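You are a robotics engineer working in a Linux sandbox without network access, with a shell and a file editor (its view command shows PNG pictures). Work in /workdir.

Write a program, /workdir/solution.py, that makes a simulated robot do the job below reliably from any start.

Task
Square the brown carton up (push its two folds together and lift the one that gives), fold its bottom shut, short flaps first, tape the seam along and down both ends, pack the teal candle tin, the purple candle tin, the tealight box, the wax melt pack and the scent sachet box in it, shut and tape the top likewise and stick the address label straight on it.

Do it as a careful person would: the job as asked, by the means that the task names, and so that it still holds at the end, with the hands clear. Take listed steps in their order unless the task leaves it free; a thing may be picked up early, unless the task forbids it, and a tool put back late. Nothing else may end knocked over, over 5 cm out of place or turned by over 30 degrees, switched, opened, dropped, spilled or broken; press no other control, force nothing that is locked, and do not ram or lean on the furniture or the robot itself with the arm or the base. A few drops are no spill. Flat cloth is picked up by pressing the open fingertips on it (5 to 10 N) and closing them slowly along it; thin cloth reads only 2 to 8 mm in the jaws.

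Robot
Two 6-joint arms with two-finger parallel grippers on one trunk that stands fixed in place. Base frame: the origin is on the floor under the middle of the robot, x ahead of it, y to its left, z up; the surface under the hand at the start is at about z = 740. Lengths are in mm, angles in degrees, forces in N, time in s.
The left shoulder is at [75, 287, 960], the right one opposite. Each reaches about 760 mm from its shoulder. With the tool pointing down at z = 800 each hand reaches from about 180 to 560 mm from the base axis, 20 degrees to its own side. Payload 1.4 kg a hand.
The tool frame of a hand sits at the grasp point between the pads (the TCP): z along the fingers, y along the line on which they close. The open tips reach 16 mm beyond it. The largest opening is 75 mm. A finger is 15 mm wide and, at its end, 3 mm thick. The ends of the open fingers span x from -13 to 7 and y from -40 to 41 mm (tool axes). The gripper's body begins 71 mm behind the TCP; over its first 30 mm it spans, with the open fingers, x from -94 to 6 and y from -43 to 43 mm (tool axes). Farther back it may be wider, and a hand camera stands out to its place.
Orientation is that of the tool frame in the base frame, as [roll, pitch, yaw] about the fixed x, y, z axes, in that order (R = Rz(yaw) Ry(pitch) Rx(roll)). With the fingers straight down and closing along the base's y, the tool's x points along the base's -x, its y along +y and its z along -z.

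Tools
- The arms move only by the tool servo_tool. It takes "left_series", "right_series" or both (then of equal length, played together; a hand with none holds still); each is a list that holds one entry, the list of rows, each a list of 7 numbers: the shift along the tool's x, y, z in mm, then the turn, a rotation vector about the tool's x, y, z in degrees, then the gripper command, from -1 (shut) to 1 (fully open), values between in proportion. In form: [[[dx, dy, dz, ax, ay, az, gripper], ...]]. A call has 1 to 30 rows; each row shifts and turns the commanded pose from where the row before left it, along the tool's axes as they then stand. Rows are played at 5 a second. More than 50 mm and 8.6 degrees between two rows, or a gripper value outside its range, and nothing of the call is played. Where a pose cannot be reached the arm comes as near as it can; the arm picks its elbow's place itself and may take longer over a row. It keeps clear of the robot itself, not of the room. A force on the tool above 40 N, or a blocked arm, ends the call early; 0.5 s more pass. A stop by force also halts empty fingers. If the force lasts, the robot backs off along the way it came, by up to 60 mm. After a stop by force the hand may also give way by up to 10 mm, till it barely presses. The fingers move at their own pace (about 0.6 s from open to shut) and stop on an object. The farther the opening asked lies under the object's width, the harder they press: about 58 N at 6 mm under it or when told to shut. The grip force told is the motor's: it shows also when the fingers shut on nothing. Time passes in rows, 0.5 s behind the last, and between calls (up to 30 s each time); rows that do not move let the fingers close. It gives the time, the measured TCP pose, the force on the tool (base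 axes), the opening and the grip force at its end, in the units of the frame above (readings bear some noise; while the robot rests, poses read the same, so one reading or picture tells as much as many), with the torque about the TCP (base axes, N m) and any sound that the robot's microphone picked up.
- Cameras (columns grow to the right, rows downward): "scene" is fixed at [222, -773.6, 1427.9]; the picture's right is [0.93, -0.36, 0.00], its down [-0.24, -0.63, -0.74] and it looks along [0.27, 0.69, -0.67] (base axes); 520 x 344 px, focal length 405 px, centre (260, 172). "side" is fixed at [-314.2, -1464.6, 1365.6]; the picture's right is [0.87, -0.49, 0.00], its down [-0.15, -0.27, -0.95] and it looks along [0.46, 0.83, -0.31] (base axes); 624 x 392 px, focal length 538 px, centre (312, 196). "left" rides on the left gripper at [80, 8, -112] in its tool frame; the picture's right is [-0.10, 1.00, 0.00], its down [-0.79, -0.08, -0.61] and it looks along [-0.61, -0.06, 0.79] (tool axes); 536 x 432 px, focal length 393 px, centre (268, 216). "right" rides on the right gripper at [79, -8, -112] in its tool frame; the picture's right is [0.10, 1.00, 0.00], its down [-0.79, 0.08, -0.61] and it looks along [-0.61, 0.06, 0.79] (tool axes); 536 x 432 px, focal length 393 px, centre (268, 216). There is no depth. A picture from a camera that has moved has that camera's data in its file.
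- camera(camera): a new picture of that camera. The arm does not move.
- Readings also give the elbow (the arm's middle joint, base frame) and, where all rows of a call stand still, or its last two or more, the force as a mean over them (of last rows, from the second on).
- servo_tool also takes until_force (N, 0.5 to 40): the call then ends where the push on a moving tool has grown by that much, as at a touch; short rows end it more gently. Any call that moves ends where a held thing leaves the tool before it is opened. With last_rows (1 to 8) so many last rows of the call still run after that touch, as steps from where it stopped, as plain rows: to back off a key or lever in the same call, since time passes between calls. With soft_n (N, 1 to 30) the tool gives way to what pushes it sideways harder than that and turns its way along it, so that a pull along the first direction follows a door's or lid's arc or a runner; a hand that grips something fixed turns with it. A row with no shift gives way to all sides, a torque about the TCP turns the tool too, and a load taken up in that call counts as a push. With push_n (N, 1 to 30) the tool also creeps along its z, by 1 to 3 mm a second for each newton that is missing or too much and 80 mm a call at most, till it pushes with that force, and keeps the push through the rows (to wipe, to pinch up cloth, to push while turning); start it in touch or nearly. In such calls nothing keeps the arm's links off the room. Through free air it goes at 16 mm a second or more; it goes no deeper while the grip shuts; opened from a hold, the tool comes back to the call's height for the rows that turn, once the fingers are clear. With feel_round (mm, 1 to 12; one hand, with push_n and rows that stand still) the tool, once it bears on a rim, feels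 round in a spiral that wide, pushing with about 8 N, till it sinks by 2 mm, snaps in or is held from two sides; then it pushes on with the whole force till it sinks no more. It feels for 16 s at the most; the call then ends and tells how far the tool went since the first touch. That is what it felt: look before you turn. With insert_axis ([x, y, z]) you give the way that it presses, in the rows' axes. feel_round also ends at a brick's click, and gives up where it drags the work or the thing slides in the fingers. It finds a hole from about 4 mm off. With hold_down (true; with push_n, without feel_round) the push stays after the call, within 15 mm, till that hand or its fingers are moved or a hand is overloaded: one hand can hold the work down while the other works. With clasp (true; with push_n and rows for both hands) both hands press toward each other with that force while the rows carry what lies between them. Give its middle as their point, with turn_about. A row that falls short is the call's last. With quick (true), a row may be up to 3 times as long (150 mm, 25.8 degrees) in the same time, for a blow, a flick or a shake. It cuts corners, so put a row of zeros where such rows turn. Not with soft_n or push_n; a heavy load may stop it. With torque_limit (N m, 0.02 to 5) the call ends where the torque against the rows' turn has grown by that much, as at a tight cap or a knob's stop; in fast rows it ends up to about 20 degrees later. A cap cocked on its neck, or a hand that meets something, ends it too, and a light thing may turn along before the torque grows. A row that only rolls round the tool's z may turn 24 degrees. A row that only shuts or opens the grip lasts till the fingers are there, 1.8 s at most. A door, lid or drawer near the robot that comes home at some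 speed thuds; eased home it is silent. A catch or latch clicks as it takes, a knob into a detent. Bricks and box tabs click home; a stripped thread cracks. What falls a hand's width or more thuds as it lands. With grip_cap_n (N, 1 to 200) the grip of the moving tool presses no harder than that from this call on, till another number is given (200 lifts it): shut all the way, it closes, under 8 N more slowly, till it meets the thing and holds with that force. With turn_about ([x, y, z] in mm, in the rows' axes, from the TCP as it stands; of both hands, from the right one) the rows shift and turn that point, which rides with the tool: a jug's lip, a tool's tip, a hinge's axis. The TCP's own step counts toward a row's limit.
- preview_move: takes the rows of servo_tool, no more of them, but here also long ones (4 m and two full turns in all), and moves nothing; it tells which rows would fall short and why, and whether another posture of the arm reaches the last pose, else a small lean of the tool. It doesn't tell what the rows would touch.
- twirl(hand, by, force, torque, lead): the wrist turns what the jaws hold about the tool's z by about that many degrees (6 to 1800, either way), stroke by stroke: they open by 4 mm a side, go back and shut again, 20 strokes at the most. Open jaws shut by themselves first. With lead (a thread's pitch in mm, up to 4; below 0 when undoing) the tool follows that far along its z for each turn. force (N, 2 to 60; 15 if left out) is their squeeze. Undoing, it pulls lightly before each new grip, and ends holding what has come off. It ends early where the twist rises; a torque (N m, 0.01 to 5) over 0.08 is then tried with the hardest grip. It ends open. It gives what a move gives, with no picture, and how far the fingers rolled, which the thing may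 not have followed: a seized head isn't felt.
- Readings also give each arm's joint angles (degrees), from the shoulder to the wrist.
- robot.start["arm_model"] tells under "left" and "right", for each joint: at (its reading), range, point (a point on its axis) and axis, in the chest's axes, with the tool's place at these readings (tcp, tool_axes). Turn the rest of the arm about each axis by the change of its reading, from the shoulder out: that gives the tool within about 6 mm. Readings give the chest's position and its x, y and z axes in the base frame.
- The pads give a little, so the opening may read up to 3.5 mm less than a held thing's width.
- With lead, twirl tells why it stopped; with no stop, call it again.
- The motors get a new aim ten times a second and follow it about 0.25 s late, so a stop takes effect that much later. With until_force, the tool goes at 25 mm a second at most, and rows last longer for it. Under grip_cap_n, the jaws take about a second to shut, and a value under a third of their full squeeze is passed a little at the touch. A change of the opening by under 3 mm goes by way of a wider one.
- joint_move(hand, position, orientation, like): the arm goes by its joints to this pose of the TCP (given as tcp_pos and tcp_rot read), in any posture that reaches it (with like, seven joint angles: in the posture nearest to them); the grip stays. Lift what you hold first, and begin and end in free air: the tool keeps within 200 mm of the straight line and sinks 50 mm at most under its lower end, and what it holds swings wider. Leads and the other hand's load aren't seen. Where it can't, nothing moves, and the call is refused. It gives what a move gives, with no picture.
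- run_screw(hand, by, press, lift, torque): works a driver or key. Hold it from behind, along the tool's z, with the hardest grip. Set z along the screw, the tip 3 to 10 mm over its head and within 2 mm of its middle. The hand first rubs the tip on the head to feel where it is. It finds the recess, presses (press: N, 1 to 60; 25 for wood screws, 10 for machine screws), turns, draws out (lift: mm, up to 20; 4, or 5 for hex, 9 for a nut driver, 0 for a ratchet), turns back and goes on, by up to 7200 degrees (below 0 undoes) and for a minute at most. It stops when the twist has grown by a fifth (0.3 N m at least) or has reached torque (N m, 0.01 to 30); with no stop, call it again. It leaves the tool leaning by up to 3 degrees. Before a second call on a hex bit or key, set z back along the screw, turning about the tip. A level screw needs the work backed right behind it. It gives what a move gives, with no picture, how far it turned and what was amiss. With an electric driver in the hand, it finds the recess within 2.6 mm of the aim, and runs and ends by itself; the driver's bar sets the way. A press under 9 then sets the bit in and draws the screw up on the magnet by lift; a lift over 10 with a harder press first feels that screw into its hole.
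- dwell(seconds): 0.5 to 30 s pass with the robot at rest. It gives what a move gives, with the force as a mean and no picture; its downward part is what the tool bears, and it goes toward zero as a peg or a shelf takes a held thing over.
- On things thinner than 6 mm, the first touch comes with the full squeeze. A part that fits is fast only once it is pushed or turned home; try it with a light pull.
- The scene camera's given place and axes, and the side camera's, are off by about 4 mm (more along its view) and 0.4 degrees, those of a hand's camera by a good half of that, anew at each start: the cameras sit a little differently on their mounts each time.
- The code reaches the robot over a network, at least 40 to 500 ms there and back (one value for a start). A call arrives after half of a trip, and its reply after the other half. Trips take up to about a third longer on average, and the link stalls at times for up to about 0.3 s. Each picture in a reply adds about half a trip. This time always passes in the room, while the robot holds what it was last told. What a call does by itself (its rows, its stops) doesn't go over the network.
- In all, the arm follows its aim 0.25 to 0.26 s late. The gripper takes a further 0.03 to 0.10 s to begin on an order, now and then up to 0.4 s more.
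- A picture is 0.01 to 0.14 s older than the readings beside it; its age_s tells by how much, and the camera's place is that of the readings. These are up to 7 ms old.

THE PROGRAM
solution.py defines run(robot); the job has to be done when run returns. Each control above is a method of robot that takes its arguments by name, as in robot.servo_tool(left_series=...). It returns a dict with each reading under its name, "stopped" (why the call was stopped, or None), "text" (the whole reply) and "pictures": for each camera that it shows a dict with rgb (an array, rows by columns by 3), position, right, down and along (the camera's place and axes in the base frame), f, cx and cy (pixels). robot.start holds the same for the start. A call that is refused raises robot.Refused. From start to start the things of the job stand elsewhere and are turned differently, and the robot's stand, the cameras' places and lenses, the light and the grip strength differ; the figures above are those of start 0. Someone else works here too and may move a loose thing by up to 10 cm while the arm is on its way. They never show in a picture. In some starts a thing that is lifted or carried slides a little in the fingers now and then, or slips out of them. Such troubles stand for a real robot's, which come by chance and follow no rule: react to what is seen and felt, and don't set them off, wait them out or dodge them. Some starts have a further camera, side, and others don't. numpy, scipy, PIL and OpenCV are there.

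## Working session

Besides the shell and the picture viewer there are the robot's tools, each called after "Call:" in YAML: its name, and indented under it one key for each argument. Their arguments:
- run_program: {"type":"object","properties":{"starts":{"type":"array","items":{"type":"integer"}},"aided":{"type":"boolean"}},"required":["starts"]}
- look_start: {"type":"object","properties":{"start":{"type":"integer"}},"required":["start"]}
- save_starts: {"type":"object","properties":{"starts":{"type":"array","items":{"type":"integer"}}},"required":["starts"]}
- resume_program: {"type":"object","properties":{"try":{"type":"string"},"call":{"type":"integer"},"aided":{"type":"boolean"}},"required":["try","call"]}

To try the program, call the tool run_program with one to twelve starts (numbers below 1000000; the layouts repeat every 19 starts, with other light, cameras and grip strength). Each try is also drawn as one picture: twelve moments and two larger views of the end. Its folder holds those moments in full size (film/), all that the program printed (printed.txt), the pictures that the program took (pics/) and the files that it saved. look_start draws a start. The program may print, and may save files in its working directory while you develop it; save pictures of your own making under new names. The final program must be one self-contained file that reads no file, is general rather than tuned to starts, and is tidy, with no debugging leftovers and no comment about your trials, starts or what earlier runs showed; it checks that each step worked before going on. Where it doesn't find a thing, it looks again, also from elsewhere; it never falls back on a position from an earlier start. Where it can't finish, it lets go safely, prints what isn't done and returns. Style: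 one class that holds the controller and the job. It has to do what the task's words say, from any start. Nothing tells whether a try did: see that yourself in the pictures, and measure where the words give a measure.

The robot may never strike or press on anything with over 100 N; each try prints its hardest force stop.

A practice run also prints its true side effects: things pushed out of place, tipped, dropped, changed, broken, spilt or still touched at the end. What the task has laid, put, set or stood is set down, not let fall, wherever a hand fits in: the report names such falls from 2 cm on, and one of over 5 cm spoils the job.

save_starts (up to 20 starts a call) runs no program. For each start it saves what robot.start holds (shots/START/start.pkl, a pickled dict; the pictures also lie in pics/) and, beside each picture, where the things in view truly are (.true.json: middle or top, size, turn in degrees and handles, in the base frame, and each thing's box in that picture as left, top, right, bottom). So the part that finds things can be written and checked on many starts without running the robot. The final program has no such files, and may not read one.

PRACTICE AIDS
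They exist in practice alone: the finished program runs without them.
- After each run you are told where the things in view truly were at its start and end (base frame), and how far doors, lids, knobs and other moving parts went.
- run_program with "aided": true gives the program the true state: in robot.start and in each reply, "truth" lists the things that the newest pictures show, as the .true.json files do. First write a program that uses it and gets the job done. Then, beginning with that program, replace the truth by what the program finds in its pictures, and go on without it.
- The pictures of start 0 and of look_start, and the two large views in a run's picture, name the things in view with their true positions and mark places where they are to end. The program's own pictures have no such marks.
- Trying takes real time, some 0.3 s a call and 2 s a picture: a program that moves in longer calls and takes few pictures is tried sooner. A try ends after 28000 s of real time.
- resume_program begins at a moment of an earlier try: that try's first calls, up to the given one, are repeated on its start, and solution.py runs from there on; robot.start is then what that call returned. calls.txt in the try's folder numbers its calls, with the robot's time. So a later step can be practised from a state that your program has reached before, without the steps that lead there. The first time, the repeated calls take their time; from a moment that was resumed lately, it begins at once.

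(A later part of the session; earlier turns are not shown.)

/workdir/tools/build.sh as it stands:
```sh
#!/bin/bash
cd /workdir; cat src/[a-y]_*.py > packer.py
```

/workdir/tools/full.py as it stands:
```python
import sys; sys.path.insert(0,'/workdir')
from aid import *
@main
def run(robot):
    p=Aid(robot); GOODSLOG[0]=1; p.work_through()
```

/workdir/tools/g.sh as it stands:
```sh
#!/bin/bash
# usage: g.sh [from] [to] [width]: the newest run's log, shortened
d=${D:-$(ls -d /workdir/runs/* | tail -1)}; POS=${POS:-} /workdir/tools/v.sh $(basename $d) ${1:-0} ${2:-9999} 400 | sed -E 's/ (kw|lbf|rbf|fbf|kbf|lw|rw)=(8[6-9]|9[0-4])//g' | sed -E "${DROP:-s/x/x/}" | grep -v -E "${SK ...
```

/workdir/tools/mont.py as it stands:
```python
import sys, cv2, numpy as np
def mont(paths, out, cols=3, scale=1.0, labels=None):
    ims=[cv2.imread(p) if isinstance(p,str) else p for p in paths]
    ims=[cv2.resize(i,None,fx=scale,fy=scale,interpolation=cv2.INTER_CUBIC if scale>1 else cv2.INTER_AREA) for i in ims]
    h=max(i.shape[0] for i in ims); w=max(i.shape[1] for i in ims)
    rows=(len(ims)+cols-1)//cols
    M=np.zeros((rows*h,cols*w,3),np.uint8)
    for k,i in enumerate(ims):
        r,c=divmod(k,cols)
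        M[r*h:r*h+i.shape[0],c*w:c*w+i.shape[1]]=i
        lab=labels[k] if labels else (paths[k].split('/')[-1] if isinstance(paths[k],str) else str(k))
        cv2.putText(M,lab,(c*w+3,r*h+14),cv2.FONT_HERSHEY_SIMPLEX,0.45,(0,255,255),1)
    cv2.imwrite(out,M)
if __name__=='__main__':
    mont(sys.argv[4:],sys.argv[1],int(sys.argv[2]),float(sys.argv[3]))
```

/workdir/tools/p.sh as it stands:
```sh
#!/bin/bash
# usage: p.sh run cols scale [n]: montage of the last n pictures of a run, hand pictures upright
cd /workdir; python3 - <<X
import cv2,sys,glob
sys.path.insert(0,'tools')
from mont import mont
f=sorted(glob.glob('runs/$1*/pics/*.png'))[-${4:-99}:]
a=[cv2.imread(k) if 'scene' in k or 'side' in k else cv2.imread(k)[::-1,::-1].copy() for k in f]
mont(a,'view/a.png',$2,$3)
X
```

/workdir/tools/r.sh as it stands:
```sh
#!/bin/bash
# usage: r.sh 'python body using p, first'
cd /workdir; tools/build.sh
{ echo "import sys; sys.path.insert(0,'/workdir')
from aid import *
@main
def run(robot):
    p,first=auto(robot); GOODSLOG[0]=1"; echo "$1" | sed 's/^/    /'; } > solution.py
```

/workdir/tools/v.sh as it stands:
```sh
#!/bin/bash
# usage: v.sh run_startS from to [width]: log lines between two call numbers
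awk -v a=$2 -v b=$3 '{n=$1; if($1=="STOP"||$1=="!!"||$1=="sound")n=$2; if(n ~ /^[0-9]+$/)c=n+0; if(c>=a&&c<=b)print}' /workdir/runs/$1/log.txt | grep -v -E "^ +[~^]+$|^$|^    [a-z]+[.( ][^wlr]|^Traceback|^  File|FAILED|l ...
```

Call:
resume_program:
  try: "087_start4"
  call: 719
  aided: true

```text
start 4: the program ran to its end; ended at 1542 s after 42 calls; force stops 0; side effects: none; picture: runs/089_start4/film.png
truly, at the start (base frame, mm): brown carton middle [402.0, -135.0, 742.0], turned -83.0 degrees; candle tin middle [600.0, 313.0, 759.0], turned -75.0 degrees; brown carton inside top [358.0, -140.0, 818.0], turned -83.0 degrees; candle tin middle [682.0, -23.0, 759.0], turned -91.0 degrees; tealight box middle [471.0, 39.0, 758.0], turned -153.0 degrees; wax melt pack middle [498.0, 151.0, 752.0], turned 86.0 degrees; scent sachet box middle [598.0, 215.0, 751.0], turned 3.0 degrees; address label middle [616.0, 110.0, 815.0], turned -90.0 degrees; brown carton left bottom flap middle [314.0, -116.0, 748.0], turned to 0.0 degrees (shut 90.0, open 0.0); brown carton front bottom flap middle [314.0, -146.0, 742.0], turned to 0.0 degrees (shut 90.0, open 0.0); brown carton left wall middle [399.0, -105.0, 748.0], turned to 2.0 degrees (shut 90.0, open 0.0); brown carton left top flap middle [483.0, -94.0, 748.0], turned to 0.0 degrees (shut 90.0, open 0.0); brown carton back bottom flap middle [333.0, -295.0, 751.0], turned to 0.0 degrees (shut 90.0, open 0.0); brown carton front top flap middle [491.0, -124.0, 742.0], turned to 0.0 degrees (shut 90.0, open 0.0); brown carton back wall middle [421.0, -284.0, 751.0], turned to 178.0 degrees (shut 90.0, open 0.0); brown carton right bottom flap middle [341.0, -324.0, 744.0], turned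 to -0.0 degrees (shut 90.0, open 0.0)
truly, at the end (base frame, mm): brown carton middle [522.0, -165.0, 792.0], turned -62.0 degrees; address label middle [406.0, -181.0, 846.0], turned -151.0 degrees; brown carton back top flap middle [422.0, -222.0, 843.0], turned to 89.9 degrees (shut 90.0, open 0.0); brown carton left top flap middle [423.0, -142.0, 839.0], turned to 89.9 degrees (shut 90.0, open 0.0); brown carton front top flap middle [488.0, -183.0, 843.0], turned to 90.2 degrees (shut 90.0, open 0.0); brown carton right top flap middle [487.0, -263.0, 839.0], turned to 90.5 degrees (shut 90.0, open 0.0); brown carton back wall middle [388.0, -241.0, 792.0], turned to 91.4 degrees (shut 90.0, open 0.0); brown carton left wall middle [404.0, -109.0, 792.0], turned to 88.6 degrees (shut 90.0, open 0.0); brown carton right wall middle [505.0, -297.0, 792.0], turned to 88.6 degrees (shut 90.0, open 0.0); red tape gun middle [391.0, -605.0, 769.0], turned 34.0 degrees; label feeder middle [649.0, 110.0, 777.0], turned -90.0 degrees; leaflet middle [839.0, -232.0, 873.0], turned -88.0 degrees
truly, parts that move: brown carton left bottom flap turns from 90 (shut) to 0 (open) degrees: 0 at the start, 0 to 0 on the way, 0 at the end; brown carton front bottom flap turns from 90 (shut) to 0 (open) degrees: 0 at the start, 0 to 0 on the way, 0 at the end; brown carton left wall turns from 90 (shut) to 0 (open) degrees: 2 at the start, 2 to 88.6 on the way, 88.6 at the end; brown carton left top flap turns from 90 (shut) to 0 (open) degrees: 0 at the start, 0 to 90 on the way, 89.9 at the end; brown carton back bottom flap turns from 90 (shut) to 0 (open) degrees: 0 at the start, 0 to 0 on the way, 0 at the end; brown carton front top flap turns from 90 (shut) to 0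 (open) degrees: 0 at the start, 0 to 90.3 on the way, 90.2 at the end; brown carton back wall turns from 90 (shut) to 0 (open) degrees: 178 at the start, 91.4 to 178 on the way, 91.4 at the end; brown carton right bottom flap turns from 90 (shut) to 0 (open) degrees: -0 at the start, -0 to -0 on the way, -0 at the end
```

```bash
cd /workdir; POS='s/x/x/' DROP='s/ (ltf|rtf|ftf|ktf)=(8[7-9]|9[0-2])//g' tools/g.sh 0 9999 170; tools/p.sh 089 4 0.7 12
```

```text
from 087_start4/tape2
722 spot carton (453 -205 -61) moved (16 -6 5) 1.00 1.00 err ?
724 spot label (613 111 -0) moved (1 -1 0) 1.00 0.63 err (-3 1 -0)
724 plan take_label 1.00 [ 2. 21. -0. -42. -0.] 0.1s
726 spot label (611 110 1) moved (-2 -1 1) 0.97 1.00 err (-5 -0 1)
731 pinched 0.0 L(580 107 820)(-2 1 2) A(617 110 822)y-90t1
732 peeling L(566 108 837)(1 -1 -1) A(602 113 829)y-89t16
734 peeled L(535 107 887)(2 -1 -2) A(566 111 869)y-89t31
740 over L(381 -160 933)(0 0 -1) A(404 -177 912)y-151t32
742 lower 50 L(382 -160 905)(0 -0 1) A(404 -177 885)y-151t33
743 lower 35 L(382 -160 891)(-0 1 1) A(404 -178 870)y-151t32
744 lower 20 L(382 -159 875)(0 -1 1) A(406 -181 862)y-151t20
745 lower 10 L(381 -159 865)(0 1 2) A(406 -182 857)y-151t13
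746 lower 0 L(382 -159 854)(-2 2 2) A(406 -182 852)y-151t2
747 plan stick_label 1.00 [30. 15. 0.] 0.0s
750 pressed L(382 -159 854)(-3 1 0) R(410 -213 844)(-0 1 7) A(407 -182 852)y-151t1 C(522 -165 792)y-62t90
751 opened L(382 -160 861)(0 -0 -2) R(410 -213 844)(0 0 8) A(407 -182 851)y-151t0 C(522 -165 792)y-62t90
753 back L(375 -147 859)(1 -2 -1) R(410 -213 844)(0 0 9) A(406 -181 848)y-151t0 C(522 -165 792)y-62t90
754 back L(368 -134 859)(1 -2 -2) R(410 -213 844)(-1 0 9) A(406 -181 846)y-151t0 C(522 -165 792)y-62t90
755 back L(360 -121 858)(2 -2 -2) R(410 -213 844)(-0 0 9) A(406 -181 846)y-151t0 C(522 -165 792)y-62t90
756 back L(353 -106 858)(1 -2 -1) R(410 -213 844)(0 -1 9) A(406 -181 846)y-151t0 C(522 -165 792)y-62t90
761 stuck R(415 -211 901)(0 0 -0) A(406 -181 846)y-151t0 C(522 -165 792)y-62t90
##### label call 761 t 1542.0
```

View /workdir/view/a.png

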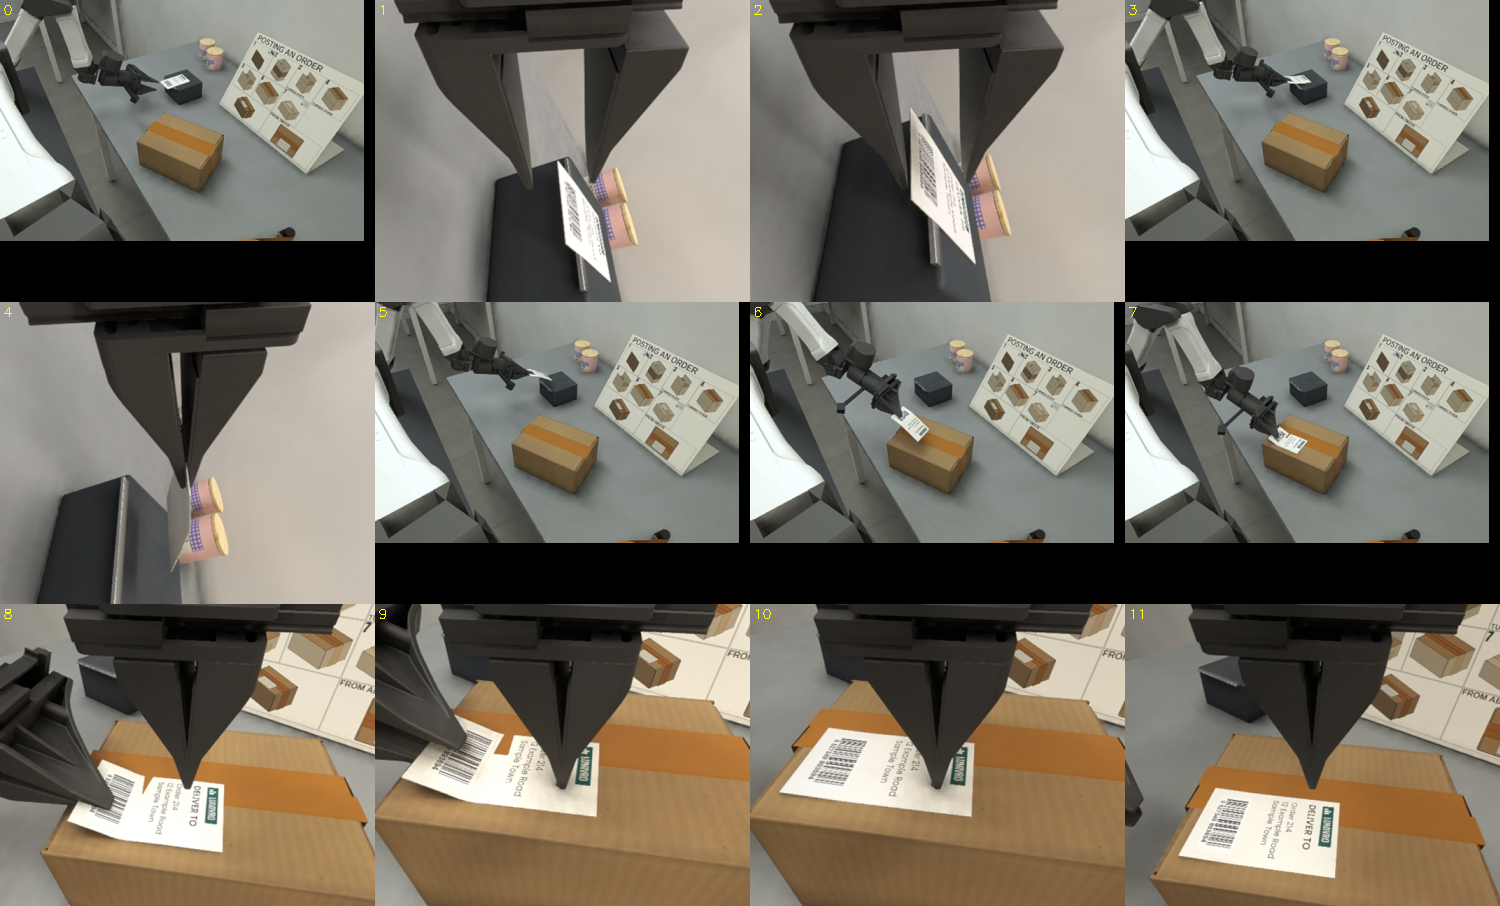

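```bash
cd /workdir && wc -l src/* tools/* aid.py && cat tools/full.py tools/r.sh tools/build.sh && cat src/h_job.py src/g_label.py
```

```text
      0 src/__pycache__
    322 src/a_head.py
    286 src/a_sight.py
    296 src/b_motion.py
    214 src/c_survey.py
    186 src/d_goods.py
    331 src/e_square.py
    287 src/f_carton.py
     77 src/g_label.py
     60 src/h_job.py
      2 tools/build.sh
     42 tools/cal.py
     46 tools/cal2.py
     38 tools/cal3.py
     19 tools/cal4.py
     23 tools/col.py
     11 tools/crop.py
     15 tools/dry.py
      5 tools/ed.py
     22 tools/fake.py
     15 tools/fitk.py
     14 tools/flipik.py
      5 tools/full.py
      3 tools/g.sh
     17 tools/gunik.py
     18 tools/gunik2.py
     10 tools/guns.py
     23 tools/hull.py
     16 tools/hull2.py
     16 tools/kin0.py
      3 tools/l.sh
      2 tools/last.sh
     23 tools/lay.py
      3 tools/logs.sh
     20 tools/map.py
     16 tools/meet.py
     15 tools/mont.py
     10 tools/p.sh
     11 tools/pics.py
     22 tools/plans.py
     16 tools/plot.py
      8 tools/r.sh
     22 tools/rect.py
      4 tools/s.sh
     28 tools/slots.py
     22 tools/sv.py
     28 tools/sv2.py
     14 tools/sv3.py
     11 tools/t.py
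     15 tools/tab.py
     21 tools/tm.py
      9 tools/tp.sh
      3 tools/v.sh
     15 tools/vw.py
      4 tools/w.sh
     43 tools/whole.py
     25 tools/work.py
     38 tools/work2.py
    155 aid.py
   3025 totalwc: src/__pycache__: Is a directory
```

```bash
cd /workdir && cat src/a_head.py src/b_motion.py
```

```text
"""Squares a flat carton, shuts and tapes its bottom, packs it, shuts and tapes its top and labels it.

Lengths are in mm, angles in degrees and forces in N, in the robot's base frame.
A pose is a pair (position, rotation matrix).
"""
from types import SimpleNamespace

import cv2
import numpy as np
from scipy import ndimage
from scipy.spatial import cKDTree
from scipy.spatial.transform import Rotation

HANDS = ('left', 'right')
SIDE = {'left': 1, 'right': -1}
OTHER = {'left': 'right', 'right': 'left'}
TABLE = 740.0
UP = np.array([0.0, 0.0, 1.0])

# The arms
JOINT_LOW = np.array([-148, -88, 14, -88, 2, -118.0])
JOINT_HIGH = np.array([173, 118, 160, 88, 178, 118.0])
STIFFNESS = np.array([340, 370, 350, 17, 13, 10.0])      # N m / rad
LEVER = np.array([7, 7, 6, 4, 3, 2.0])                   # about how far a degree moves the hand
ARM_GAP = 12.0                                           # the arms let each other come no nearer
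BODY = [((35, 0, 835), (125, 435, 25)), ((-50, 0, 1300), (30, 30, 450)),     # boxes: centre and half size
        ((60, 300, 900), (45, 45, 50)), ((60, -300, 900), (45, 45, 50))]
ARM_SPREAD = [0.4, 0.8, 1.0, 2, 2, 3, 0.6, 0.6, 1.5, 2, 2, 2]     # how far joints and tool are apt to be off
SCENE_SPREAD = [0.4, 0.4, 0.4, 4, 4, 8]
FLANGE = np.array([[0, 0, 1.0], [0, 1, 0], [-1, 0, 0]])
DOWN = np.diag([-1.0, 1, -1])
TIP = 16.0                                               # fingertips beyond the TCP
OPEN = 75.0
CAMERA = np.array([80.0, 0, -112])                       # a hand's camera, in tool axes
SIGHT = np.array([-0.47, 0, 0.88])                       # and the line of sight that is freest of the fingers

# Balls that fill a hand, in tool axes: x, y, z, radius. A finger's y counts from its pad.
FINGER = np.array([[-3, 1, 11, 5], [-5, 2, 0, 6], [-6, 3, -14, 7], [-21, 2, -14, 6],
                   [-6, 6, -30, 9], [-27, 5, -30, 9], [-45, 4, -37, 6], [-7, 12, -53, 13],
                   [-33, 12, -53, 13], [-60, 11, -55, 11], [-85, 10, -60, 10.0]])
PALM = np.array([[x, y, -80, 12] for x in (-83, -57, -31, -6) for y in (-33, 0, 33)]
                + [[-44, 0, z, 30] for z in (-110, -140, -170)]
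                + [[x, 0, -123, 7] for x in (10, 35, 60)] + [[92, 0, -120, 19.0]])
BEHIND = 42                                              # the last balls of a hull, behind the fingers' ends

# How the left and the right hand may stand when their fingertips push: yaw, pitch and roll
STANCES = [(-110, -20, 90), (-25, 10, 60), (-60, -15, 50), (-90, 0, 110), (-25, 10, 60), (-50, 15, 60)]

# The carton: half its length and width between the creases, a wall's height and a flap's length
HALF_LONG, HALF_WIDE, WALL, FLAP, CARD = 106.8, 76.7, 101.0, 76.0, 3.0
# The angles through which its right wall is led to square it
OPENING = np.array([0, 0, 20, 30, 45, 60, 70, 80, 90, 100, 105, 112, 115, 125, 135, 145, 120, 100, 80.0])
# Its forms: the span across it, the height of its walls and how far the long flaps on top of them are folded
TUBE, UPENDED, LYING, UPRIGHT = (253, 153, 90), (153, 177, 0), (180, 153, 90), (153, 104, 0)

# The tape gun, in its own axes (x from handle to nose, z off its side plate)
ROLLER = np.array([138, -52, 0.0])
GUN_GRIP = np.array([-42.0, -17, 0])
GUN_CENTRE = np.array([15.0, -5, 0])
GUN_HEIGHT = 29.0                                        # of its axes, when it lies on the table
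GUN_WEIGHT = 3.5
GUN_BALLS = np.array([[*spot, z, 22.0] for z in (-8, 8) for spot in
                      ((73, 8), (54, 41), (16, 41), (-3, 8), (16, -25), (54, -25), (100, -25), (138, -45))]
                     + [[x, -17, 0, 18] for x in (-45, -75, -105, -140)])
# The way of its roller once the tape holds the flaps: along the seam, over the creases, and the gun's lean
TAPING = np.array([(50, 14, 12), (0, 14, 35), (-45, 14, 58), (-85, 14, 68), (-125, 0, 68), (-120, -75, 68),
                   (-120, -75, 30)])

LABEL_HEIGHT = 75.0                                      # over the table, on its feeder

# Hue, saturation and brightness, where the table is grey with a brightness of 1
COLOURS = {'teal': ((160, 190), (0.28, 1), (0.15, 9)), 'purple': ((260, 325), (0.17, 1), (0.12, 9)),
           'yellow': ((35, 56), (0.42, 1), (0.25, 9)), 'pink': ((-18, 15), (0.14, 0.5), (0.45, 9)),
           'green': ((95, 152), (0.12, 0.6), (0.3, 9)), 'red': ((-10, 14), (0.36, 1), (0.2, 9)),
           'brown': ((21, 37), (0.26, 1), (0.2, 9)), 'tape': ((18, 35), (0.56, 1), (0.2, 9)),
           'white': ((0, 360), (0, 0.2), (1.2, 9)), 'black': ((0, 360), (0, 0.35), (0, 0.62))}
GLOSSY = ('teal', 'purple')


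class Failed(Exception):
    """A step could not be done."""


class Slipped(Exception):
    """What a hand should hold is not in it."""


def turn(axis, angle):
    """Rotation matrices about the x (0), y (1) or z (2) axis."""
    angle = np.radians(np.asarray(angle, float))
    i, j = (axis + 1) % 3, (axis + 2) % 3
    matrix = np.zeros(angle.shape + (3, 3))
    matrix[..., axis, axis] = 1
    matrix[..., i, i] = matrix[..., j, j] = np.cos(angle)
    matrix[..., j, i] = np.sin(angle)
    matrix[..., i, j] = -np.sin(angle)
    return matrix


def rx(angle):
    return turn(0, angle)


def ry(angle):
    return turn(1, angle)


def rz(angle):
    return turn(2, angle)


def vec(*values):
    return np.array(values, float)


def sin(angle):
    return np.sin(np.radians(angle))


def cos(angle):
    return np.cos(np.radians(angle))


def wrap(angle, period=360.0):
    return (angle + period / 2) % period - period / 2


def capped(vector, length):
    return vector * length / max(length, np.linalg.norm(vector))


def points(x, y, z):
    return np.stack(np.broadcast_arrays(x, y, z), -1).astype(float)


def within(place, x, y, z):
    """Points on or over the table, given in the axes of a place: x, y and yaw."""
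    return points(place[0] + x * cos(place[2]) - y * sin(place[2]),
                  place[1] + x * sin(place[2]) + y * cos(place[2]), TABLE + z)


def area(xs, ys, z):
    """The x, y and z of points that fill a rectangle."""
    x, y = np.meshgrid(*[np.linspace(*ends, int(np.ptp(ends) / 30) + 2) for ends in (xs, ys)])
    return np.array([x.ravel(), y.ravel(), np.full(x.size, z)])


def filled(rows, count):
    """Rows of numbers with count steps from each to the next."""
    rows = np.array(rows, float)
    stops = np.linspace(0, len(rows) - 1, (len(rows) - 1) * count + 1)
    return np.array([np.interp(stops, np.arange(len(rows)), column) for column in rows.T]).T


def grid(liked, ranges, count=9):
    """A liked place, followed by places that fill the ranges of x, y and yaw."""
    places = np.array(np.meshgrid(*[np.linspace(*ends, count) for ends in ranges])).reshape(3, -1).T
    return np.vstack([np.clip(liked, *np.transpose(ranges)), places])


def cramped(place):
    """Whether a carton that is squared at this place lies too near the robot to be stood up from there."""
    return place[0] < 360 + 2.5 * (place[2] + 90)


def heading(vector):
    return np.degrees(np.arctan2(vector[..., 1], vector[..., 0]))


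def tool(yaw, pitch=0.0, roll=0.0):
    """The tool pointing down; pitch leans the fingers toward the heading yaw, roll to its left."""
    return rz(yaw) @ ry(-np.asarray(pitch, float)) @ rx(roll) @ DOWN


def at_tip(point, rot):
    """The pose that has its fingertips at this point."""
    return point - TIP * rot[..., 2], rot


def shifted(pose, offset):
    return pose[0] + offset, pose[1]


def spelled(make, numbers):
    """For each hand, the list of poses that a maker of paths gives for these numbers."""
    return {hand: list(zip(pos[0], np.broadcast_to(rot[0], pos[0].shape + (3,))))
            for hand, (pos, rot) in make(*numbers[:, None, None]).items()}


def blend(start, end, share):
    step = Rotation.from_matrix(start[1].T @ end[1]).as_rotvec()
    return start[0] + (end[0] - start[0]) * share, start[1] @ Rotation.from_rotvec(step * share).as_matrix()


def apart(first, second):
    """The distance and the angle between two poses."""
    return (np.linalg.norm(first[0] - second[0]),
            np.degrees(Rotation.from_matrix(first[1].T @ second[1]).magnitude()))


def forward(hand, joints):
    """The tool's pose, and the places of shoulder, elbow, the two wrist joints and the wrist's motor."""
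    joints = np.asarray(joints, float)
    side = SIDE[hand]
    rot = rz(-side * joints[..., 0])
    shoulder = vec(60, 300 * side, 960) + rot @ vec(20, 0, 0)
    rot = rot @ ry(joints[..., 1])
    elbow = shoulder + rot @ vec(0, 0, 264)
    rot = rot @ ry(joints[..., 2] - 90)
    wrist = elbow + rot @ vec(245, 0, 60)
    rot = rot @ ry(joints[..., 3])
    knuckle = wrist + rot @ vec(74, 0, 0)
    motor = knuckle + rot @ vec(0, 0, 60)
    rot = rot @ rz(side * (joints[..., 4] - 90)) @ rx(-side * joints[..., 5])
    return (knuckle + rot @ vec(166.3, 0, -44), rot @ FLANGE), (shoulder, elbow, wrist, knuckle, motor)


def inverse(hand, pose):
    """The joint angles of a pose or of many; nan where the arm is too short."""
    pos, rot = pose
    side = SIDE[hand]
    knuckle = pos - 166.3 * rot[..., 2] - 44 * rot[..., 0] - vec(60, 300 * side, 960)
    swing = heading(knuckle)
    rest = rz(-swing) @ rot @ FLANGE.T
    yaw = np.degrees(np.arcsin(np.clip(rest[..., 1, 0], -1, 1)))
    pitch = wrap(np.degrees(np.arctan2(-rest[..., 2, 0], rest[..., 0, 0])) - 90) + 90
    rest = np.swapaxes(ry(pitch) @ rz(yaw), -1, -2) @ rest
    roll = np.degrees(np.arctan2(rest[..., 2, 1], rest[..., 1, 1]))
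    out = np.hypot(knuckle[..., 0], knuckle[..., 1]) - 20 - 74 * cos(pitch)
    rise = knuckle[..., 2] + 74 * sin(pitch)
    forearm = np.hypot(245, 60)
    with np.errstate(invalid='ignore'):
        bend = np.arccos((out ** 2 + rise ** 2 - 264 ** 2 - forearm ** 2) / (2 * 264 * forearm))
    lift = np.degrees(np.arctan2(out, rise) - np.arctan2(forearm * np.sin(bend), 264 + forearm * np.cos(bend)))
    elbow = np.degrees(bend + np.arctan2(60, 245))
    return np.stack([-side * swing, lift, elbow, pitch - lift - elbow + 90, 90 + side * yaw, -side * roll], -1)


def slack(joints):
    """How far the nearest joint is from its end; a nearly stretched elbow counts by the reach that is left."""
    reach = 250 * (1 - cos((joints[..., 2] - JOINT_LOW[2]) / 2)) - 2
    return np.nan_to_num(np.minimum(np.minimum(joints - JOINT_LOW, JOINT_HIGH - joints).min(-1), reach), nan=-99.0)


def stretch(hand, pose):
    """About how far a pose has the wrist from the shoulder."""
    return np.linalg.norm(pose[0] - pose[1] @ vec(44, 0, 230) - vec(60, 300 * SIDE[hand], 960), axis=-1)


def levers(hand, joints, point):
    """How far a point that rides with the tool moves with each joint, in m / rad."""
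    (pos, rot), _ = forward(hand, joints + np.degrees(1e-4) * np.eye(7, 6))
    moved = pos + rot @ (rot[6].T @ (point - pos[6]))
    return (moved[:6] - point) / 0.1


def loaded(hand, pose, *loads):
    """The aim at which the soft arm rests at this pose while it exerts the (point, force) loads."""
    joints = inverse(hand, pose)
    if slack(joints) < -20:
        return pose
    torque = sum(levers(hand, joints, point) @ force for point, force in loads)
    return forward(hand, np.clip(joints + np.degrees(torque / STIFFNESS), JOINT_LOW + 1, JOINT_HIGH - 1))[0]


def tip_of(pose):
    return pose[0] + TIP * pose[1][..., 2]


def pushing(hand, pose, force):
    """The aim for pushing with the fingertips."""
    return loaded(hand, pose, (tip_of(pose), force))


def hull(hand, joints, width=0.0, held=None):
    """Centres and radii of the balls that fill an arm, its hand and what that holds."""
    (pos, rot), (shoulder, elbow, wrist, knuckle, motor) = forward(hand, joints)
    finger = FINGER + vec(0, width / 2, 0, 0)
    fingers = np.stack([finger, finger * vec(1, -1, 1, 1)], 1).reshape(-1, 4)
    balls = np.vstack(([] if held is None else [held]) + [fingers, PALM])
    centres = pos[..., None, :] + balls[:, :3] @ np.swapaxes(rot, -1, -2)
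    links = [motor, (knuckle + wrist) / 2] + [wrist + (elbow - wrist) * k / 5 for k in range(6)]
    links += [(elbow + shoulder) / 2]
    return (np.float32(np.concatenate([centres, np.stack(links, -2)], -2)),
            np.float32(np.concatenate([balls[:, 3], [34, 36, 38, 38, 38, 42, 52, 60, 52]])))


def block(centre, rot, half):
    """A box that the hands keep clear of; centre and rot may differ from moment to moment."""
    return np.float32(centre)[..., None, :], np.float32(rot), np.float32(half)


def clearance(centres, radii, blocks):
    """The least distance between balls and boxes."""
    least = np.full(centres.shape[:-2], 999.0)
    for centre, rot, half in blocks:
        x, y, z = np.moveaxis(np.abs((centres - centre) @ rot) - half, -1, 0)
        distance = np.sqrt(np.maximum(x, 0) ** 2 + np.maximum(y, 0) ** 2 + np.maximum(z, 0) ** 2)
        distance += np.minimum(np.maximum(np.maximum(x, y), z), 0)
        least = np.minimum(least, (distance - radii).min(-1))
    return least


def spacing(first, second):
    """The least distance between two hulls."""
    (a, ra), (b, rb) = first, second
    square = (a ** 2).sum(-1)[..., None] + (b ** 2).sum(-1)[..., None, :] - 2 * a @ np.swapaxes(b, -1, -2)
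    return (np.sqrt(np.maximum(square, 0)) - ra[:, None] - rb).min((-1, -2))


def standing_blocks(place, top, short=0.0, long=0.0):
    """The walls of a standing carton and its upper flaps, which are folded in by these angles."""
    blocks = []
    for side, out, half, angle, drop in ((0, HALF_LONG, HALF_WIDE, short, 4), (90, HALF_WIDE, HALF_LONG, long, 0)):
        for outward, folded in zip(rz([place[2] + side + 180, place[2] + side]),
                                   angle if isinstance(angle, tuple) else (angle, angle)):
            foot = within(place, 0, 0, 0) + out * outward[:, 0]
            height = top - drop
            flap = outward @ ry(-np.asarray(folded))
            blocks += [block(foot + UP * height / 2, outward, (2, half, height / 2)),
                       block(foot + UP * height + flap[..., 2] * FLAP / 2, flap, (2, half, FLAP / 2))]
    return blocks


def gun_rotation(trail, lean):
    """The gun nose down, its nose leaning by this much toward the heading that it leaves the tape at."""
    return rz(trail) @ rx(90) @ rz(np.asarray(lean, float) - 90)


class Packer:
    """The controller and the job."""

    def __init__(self, robot):
        self.robot = robot
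        self.state = robot.start
        self.error = {'left': np.zeros(12), 'right': np.zeros(12), 'scene': np.zeros(6)}
        self.command = {hand: self.reading(hand) for hand in HANDS}
        self.aim = dict(self.command)
        self.sag = {hand: np.zeros(3) for hand in HANDS}
        self.weight = dict.fromkeys(HANDS)
        self.grip = {hand: OPEN if self.width(hand) > OPEN - 5 else 0.0 for hand in HANDS}
        self.held = dict.fromkeys(HANDS)
        self.holding = set()
        self.empty = dict.fromkeys(HANDS, 5.0)
        self.grey = {}
        self.places = {}
        self.shapes = dict(SHAPES)
        self.random = np.random.default_rng(1)
        self.blocks = {'table': [block((500, 0, TABLE - 50), np.eye(3), (700, 1200, 50))],
                       'robot': [block(centre, np.eye(3), half) for centre, half in BODY]}

    # Readings

    def reading(self, hand):
        rot = Rotation.from_euler('xyz', self.state[hand + '_tcp_rot'], degrees=True).as_matrix()
        return vec(*self.state[hand + '_tcp_pos']), rot

    def pose(self, hand):
        return true_pose(hand, self.reading(hand), self.error[hand])

    def lag(self, hand):
        return tip_of(self.aim[hand]) - self.tip(hand)

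    def tip(self, hand):
        return tip_of(self.pose(hand))

    def width(self, hand):
        return self.state[hand + '_grip_width']

    def joints(self, hand):
        return inverse(hand, self.pose(hand))

    def told(self, hand, joints):
        """What an arm's joints read in a posture; the robot keeps to its limits by these."""
        error = self.error[hand]
        return inverse(hand, corrected(forward(hand, joints)[0], -error[6:])) - error[:6]

    def slack(self, hand, joints):
        """How far the nearest joint is from its end, or the hand's camera from its own upper arm."""
        (pos, rot), (shoulder, elbow, *_) = forward(hand, np.nan_to_num(joints))
        gaps = [np.linalg.norm(pos + rot @ CAMERA - shoulder - share * (elbow - shoulder), axis=-1)
                for share in (0, 0.25, 0.5)]
        return np.minimum(slack(self.told(hand, joints)), (np.min(gaps, 0) - 70) / 3)

    def force(self, hand):
        return vec(*self.state.get(hand + '_mean force', self.state[hand + '_wrist_force']))

    def effort(self, hand):
        """The push of the fingertips, told from how far they stay behind their aim."""
        lever = levers(hand, self.joints(hand), self.tip(hand))
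        give = 1000 * lever.T @ (lever / STIFFNESS[:, None])
        return np.linalg.solve(give, self.lag(hand))

    # Motion

    def order(self, hand, aim):
        """What to tell a soft arm so that it comes to rest at its aim."""
        if self.weight[hand] is not None:
            aim = loaded(hand, aim, (aim[0] + aim[1] @ self.weight[hand], GUN_WEIGHT * UP))
        return read_pose(hand, (aim[0] + self.sag[hand], aim[1]), self.error[hand])

    def play(self, paths, step=40.0, rest=0, **options):
        """Moves the hands together through their lists of aims. Returns why they stopped short, or None."""
        dense = {hand: [self.command[hand]] for hand in paths}
        for goals in zip(*paths.values()):
            goals = [self.order(hand, goal) for hand, goal in zip(paths, goals)]
            gaps = np.array([apart(dense[hand][-1], goal) for hand, goal in zip(paths, goals)])
            count = max(1, int(np.ceil((gaps / (step, min(8.0, step / 3))).max())))
            for hand, goal in zip(paths, goals):
                start = dense[hand][-1]
                dense[hand] += [blend(start, goal, (k + 1) / count) for k in range(count)]
        self.aim.update({hand: path[-1] for hand, path in paths.items()})
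        rows = {}
        for hand, poses in dense.items():
            poses += poses[-1:] * rest
            rows[hand] = [[*(a[1].T @ (b[0] - a[0])).tolist(),
                           *Rotation.from_matrix(a[1].T @ b[1]).as_rotvec(degrees=True).tolist(),
                           float(2 * self.grip[hand] / OPEN - 1)] for a, b in zip(poses, poses[1:])]
        count = len(next(iter(rows.values())))
        for first in range(0, count, 30):
            self.state = self.robot.servo_tool(
                **{hand + '_series': [rows[hand][first:first + 30]] for hand in rows}, **options)
            self.command.update({hand: dense[hand][min(first + 30, count)] for hand in paths})
            short = [hand for hand in paths if any(key.startswith(hand + ' hand out') for key in self.state)]
            for hand in HANDS if self.state['stopped'] else short:
                self.command[hand] = self.reading(hand)
            if self.state['stopped'] or short:
                self.aim.update({hand: self.pose(hand) for hand in (HANDS if self.state['stopped'] else paths)})
            if any(self.held[hand] is not None and self.width(hand) < self.empty[hand] for hand in HANDS):
                raise Slipped
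            if self.state['stopped'] or short:
                return self.state['stopped'] or 'out of reach'
        return None

    def move(self, hand, *poses, **options):
        return self.play({hand: poses}, **options)

    def shift(self, hand, offset, **options):
        return self.move(hand, shifted(self.aim[hand], offset), **options)

    def follow(self, paths, limit, tries=3):
        """Leads fingertips along poses against what resists them, with up to this force. Returns their lag."""
        for goals in zip(*paths.values()):
            for _ in range(tries):
                self.play({hand: [pushing(hand, goal, capped(self.effort(hand), limit))]
                           for hand, goal in zip(paths, goals)}, step=10)
                lag = max(np.linalg.norm(tip_of(goal) - self.tip(hand)) for hand, goal in zip(paths, goals))
                if lag < 5:
                    break
        return lag

    def feel(self, steps, count, give):
        """Moves hands by their steps until their fingertips stay behind by give. Returns where they met something."""
        lags = {hand: [] for hand in steps}
        met = {}
        for _ in range(count):
            moving = [hand for hand in steps if hand not in met]
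            stopped = self.play({hand: [shifted(self.aim[hand], steps[hand])] for hand in moving})
            for hand in moving:
                way = steps[hand] / np.linalg.norm(steps[hand])
                lags[hand].append(self.lag(hand) @ way)
                behind = lags[hand][-1] - min(lags[hand])
                if stopped or behind > give:
                    met[hand] = self.tip(hand) - 0.45 * behind * way
                    self.sag[hand] += np.clip(min(lags[hand]), -3, 3) * way
                elif behind < 1.5:
                    self.sag[hand] += 0.7 * (self.lag(hand) - lags[hand][-1] * way)
            if len(met) == len(steps):
                return met
        return None

    def wait(self, seconds):
        self.state = self.robot.dwell(seconds=seconds)

    def set_grip(self, hand, width, **options):
        self.grip[hand] = width
        self.move(hand, self.aim[hand], **options)

    def obstacles(self, *ignored):
        return [item for name, items in self.blocks.items() if name not in ignored for item in items]

    def hull(self, hand, joints, width=None):
        return hull(hand, joints, self.grip[hand] if width is None else width, self.held[hand])

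    def gap(self, postures, width=None):
        """How much nearer the arms may come from these postures; an arm that has none stays as it is."""
        hulls = [self.hull(hand, self.told(hand, postures[hand]), width) if hand in postures
                 else self.hull(hand, self.told(hand, self.joints(hand))) for hand in HANDS]
        return np.nan_to_num(spacing(*hulls)) - ARM_GAP

    def room(self, hand, joints):
        """For each posture, how far the arm stays from things, from the other arm and from its joints' ends."""
        return np.fmin.reduce([clearance(*self.hull(hand, joints), self.obstacles()), 4 * self.slack(hand, joints),
                               self.gap({hand: joints})])

    def route(self, hand, start, goal):
        """Joint postures that lead from start to goal clear of everything."""
        def line(first, second):
            count = int(np.abs((second - first) * LEVER).sum() / 15) + 2
            return first + (second - first) * np.linspace(0, 1, count)[:, None]

        def free(first, second):
            path = line(first, second)
            needed = np.minimum.reduce([np.full(len(path), wanted)] + [
                have - 2 + 0.15 * np.abs((path - end) * LEVER).sum(-1) for end, have in ends])
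            return (self.room(hand, path) >= needed).all()

        ends = [(end, self.room(hand, end)) for end in (start, goal)]
        for wanted in (30.0, 15.0, 6.0):
            if free(start, goal):
                return line(start, goal)
            trees = [[[start]], [[goal]]]
            for attempt in range(250):
                grown, other = trees[attempt % 2], trees[1 - attempt % 2]
                branch = grown[self.random.integers(len(grown))]
                pos, rot = forward(hand, branch[-1])[0]
                node = inverse(hand, (pos + self.random.normal((0, 0, 50), 50), rot))
                if slack(node) < 3 or attempt % 3 == 2:
                    node = branch[-1] + self.random.normal(0, (15, 12, 12, 25, 25, 30))
                if not free(branch[-1], node):
                    continue
                grown.append(branch + [node])
                for twig in sorted(other, key=lambda twig: np.abs((twig[-1] - node) * LEVER).sum())[:2]:
                    if free(node, twig[-1]):
                        nodes = (branch + [node] + twig[::-1])[::1 if attempt % 2 == 0 else -1]
                        path = []
                        while len(nodes) > 1:
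                            far = next(k for k in range(len(nodes) - 1, 0, -1)
                                       if k == 1 or free(nodes[0], nodes[k]))
                            path.append(line(nodes[0], nodes[far]))
                            nodes = nodes[far:]
                        return np.vstack(path)
        raise Failed(f'the {hand} hand finds no free way')

    def travel(self, hand, goal, step=40.0):
        """Takes a hand through free air to a pose."""
        target = inverse(hand, goal)
        if self.slack(hand, target) < 0:
            raise Failed(f'the {hand} hand cannot reach where it has to go')
        for _ in range(3):
            start = inverse(hand, self.aim[hand])
            path = self.route(hand, start if slack(start) > 0 else self.joints(hand), target)
            poses = [self.aim[hand]]
            dense = list(zip(*forward(hand, path)[0]))
            for pose, following in zip(dense, dense[1:]):
                distance, angle = apart(poses[-1], following)
                if distance > step or angle > min(8.0, step / 3):
                    poses.append(pose)
            if not self.move(hand, *poses[1:], goal, step=step):
                self.sag[hand] = capped(self.sag[hand] + self.lag(hand), 10)
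                return
        raise Failed(f'the {hand} hand was stopped on its way')

    def rate(self, paths, solid, touched, width):
        """Marks for alternative paths, given for each hand as poses [alternative, moment].

        A mark of 1 means room enough; below 0 something is in the way. There are marks for the joints' ends,
        for the blocks and for the other arm. The fingers' ends may meet the touched blocks.
        """
        joints = {hand: inverse(hand, path) for hand, path in paths.items()}
        marks = [np.fmax(self.slack(hand, joints[hand]) / 12, -2 - stretch(hand, paths[hand]) / 200).min(-1)
                 for hand in paths]
        reach = np.min(marks, 0)
        able = reach > -1.5
        joints = {hand: angles[able] for hand, angles in joints.items()}
        rooms = [np.minimum(clearance(centres, radii, solid) / 15,
                            clearance(centres[..., -BEHIND:, :], radii[-BEHIND:], touched) / 10)
                 for centres, radii in (self.hull(hand, angles, width) for hand, angles in joints.items())]
        if len(self.holding | set(paths)) == 2:
            rooms.append(self.gap(joints, width) / 15)
        for room in rooms:
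            marks.append(reach.copy())
            marks[-1][able] = room.min(-1)
        return np.minimum(marks, 1)

    def plan(self, make, ranges, solid, touched=(), width=None):
        """Searches for the numbers with which make gives the paths that have the most room.

        Each range is (lowest, liked, highest). Returns the numbers and their lowest mark.
        """
        low, liked, high = np.array(ranges, float).T
        best = None
        for _ in range(3):
            numbers = np.vstack([liked, self.random.triangular(low, liked, high, (400, len(low)))])
            elite, scores = np.zeros((0, len(low))), np.zeros((0, 2))
            for attempt in range(20):
                marks = self.rate(make(*numbers.T[..., None]), solid, touched, width)
                cost = (((numbers - liked) / (high - low)) ** 2).sum(-1) * (1 if attempt < 4 else 0.4)
                scores = np.vstack([scores, np.stack([marks.min(0) + 0.3 * marks.sum(0) - cost, marks.min(0)], -1)])
                order = np.argsort(-scores[:, 0])[:24]
                elite, scores = np.vstack([elite, numbers])[order], scores[order]
                if attempt >= 3 and scores[0, 1] > 0.9:
                    break
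                first, second, third = elite[self.random.integers(len(elite), size=(3, 90))]
                numbers = first + 0.7 * (second - third) + self.random.normal(0, 0.02, first.shape) * (high - low)
                numbers = np.clip(numbers, low, high)
            if best is None or scores[0, 1] > best[1]:
                best = elite[0], scores[0, 1]
            if best[1] > 0.45 or len(low) < 5:
                break
        return best

    def gather(self, poses, width=0.0):
        """Takes one hand or both through free air to their poses."""
        if width is not None:
            self.grip.update(dict.fromkeys(poses, width))
        for hand in set(HANDS) - set(poses) - self.holding:
            self.park(hand)
        for hand in sorted(poses, key=lambda hand: -self.room(hand, inverse(hand, poses[hand]))):
            self.travel(hand, poses[hand])

    def settle(self, hand, goal, **options):
        """Moves a hand to a pose in free air and makes up for what it stays short of it."""
        self.move(hand, goal, **options)
        for _ in range(2):
            if np.linalg.norm(self.lag(hand)) > 1.5:
                self.sag[hand] = capped(self.sag[hand] + self.lag(hand), 12)
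                self.move(hand, goal)
```

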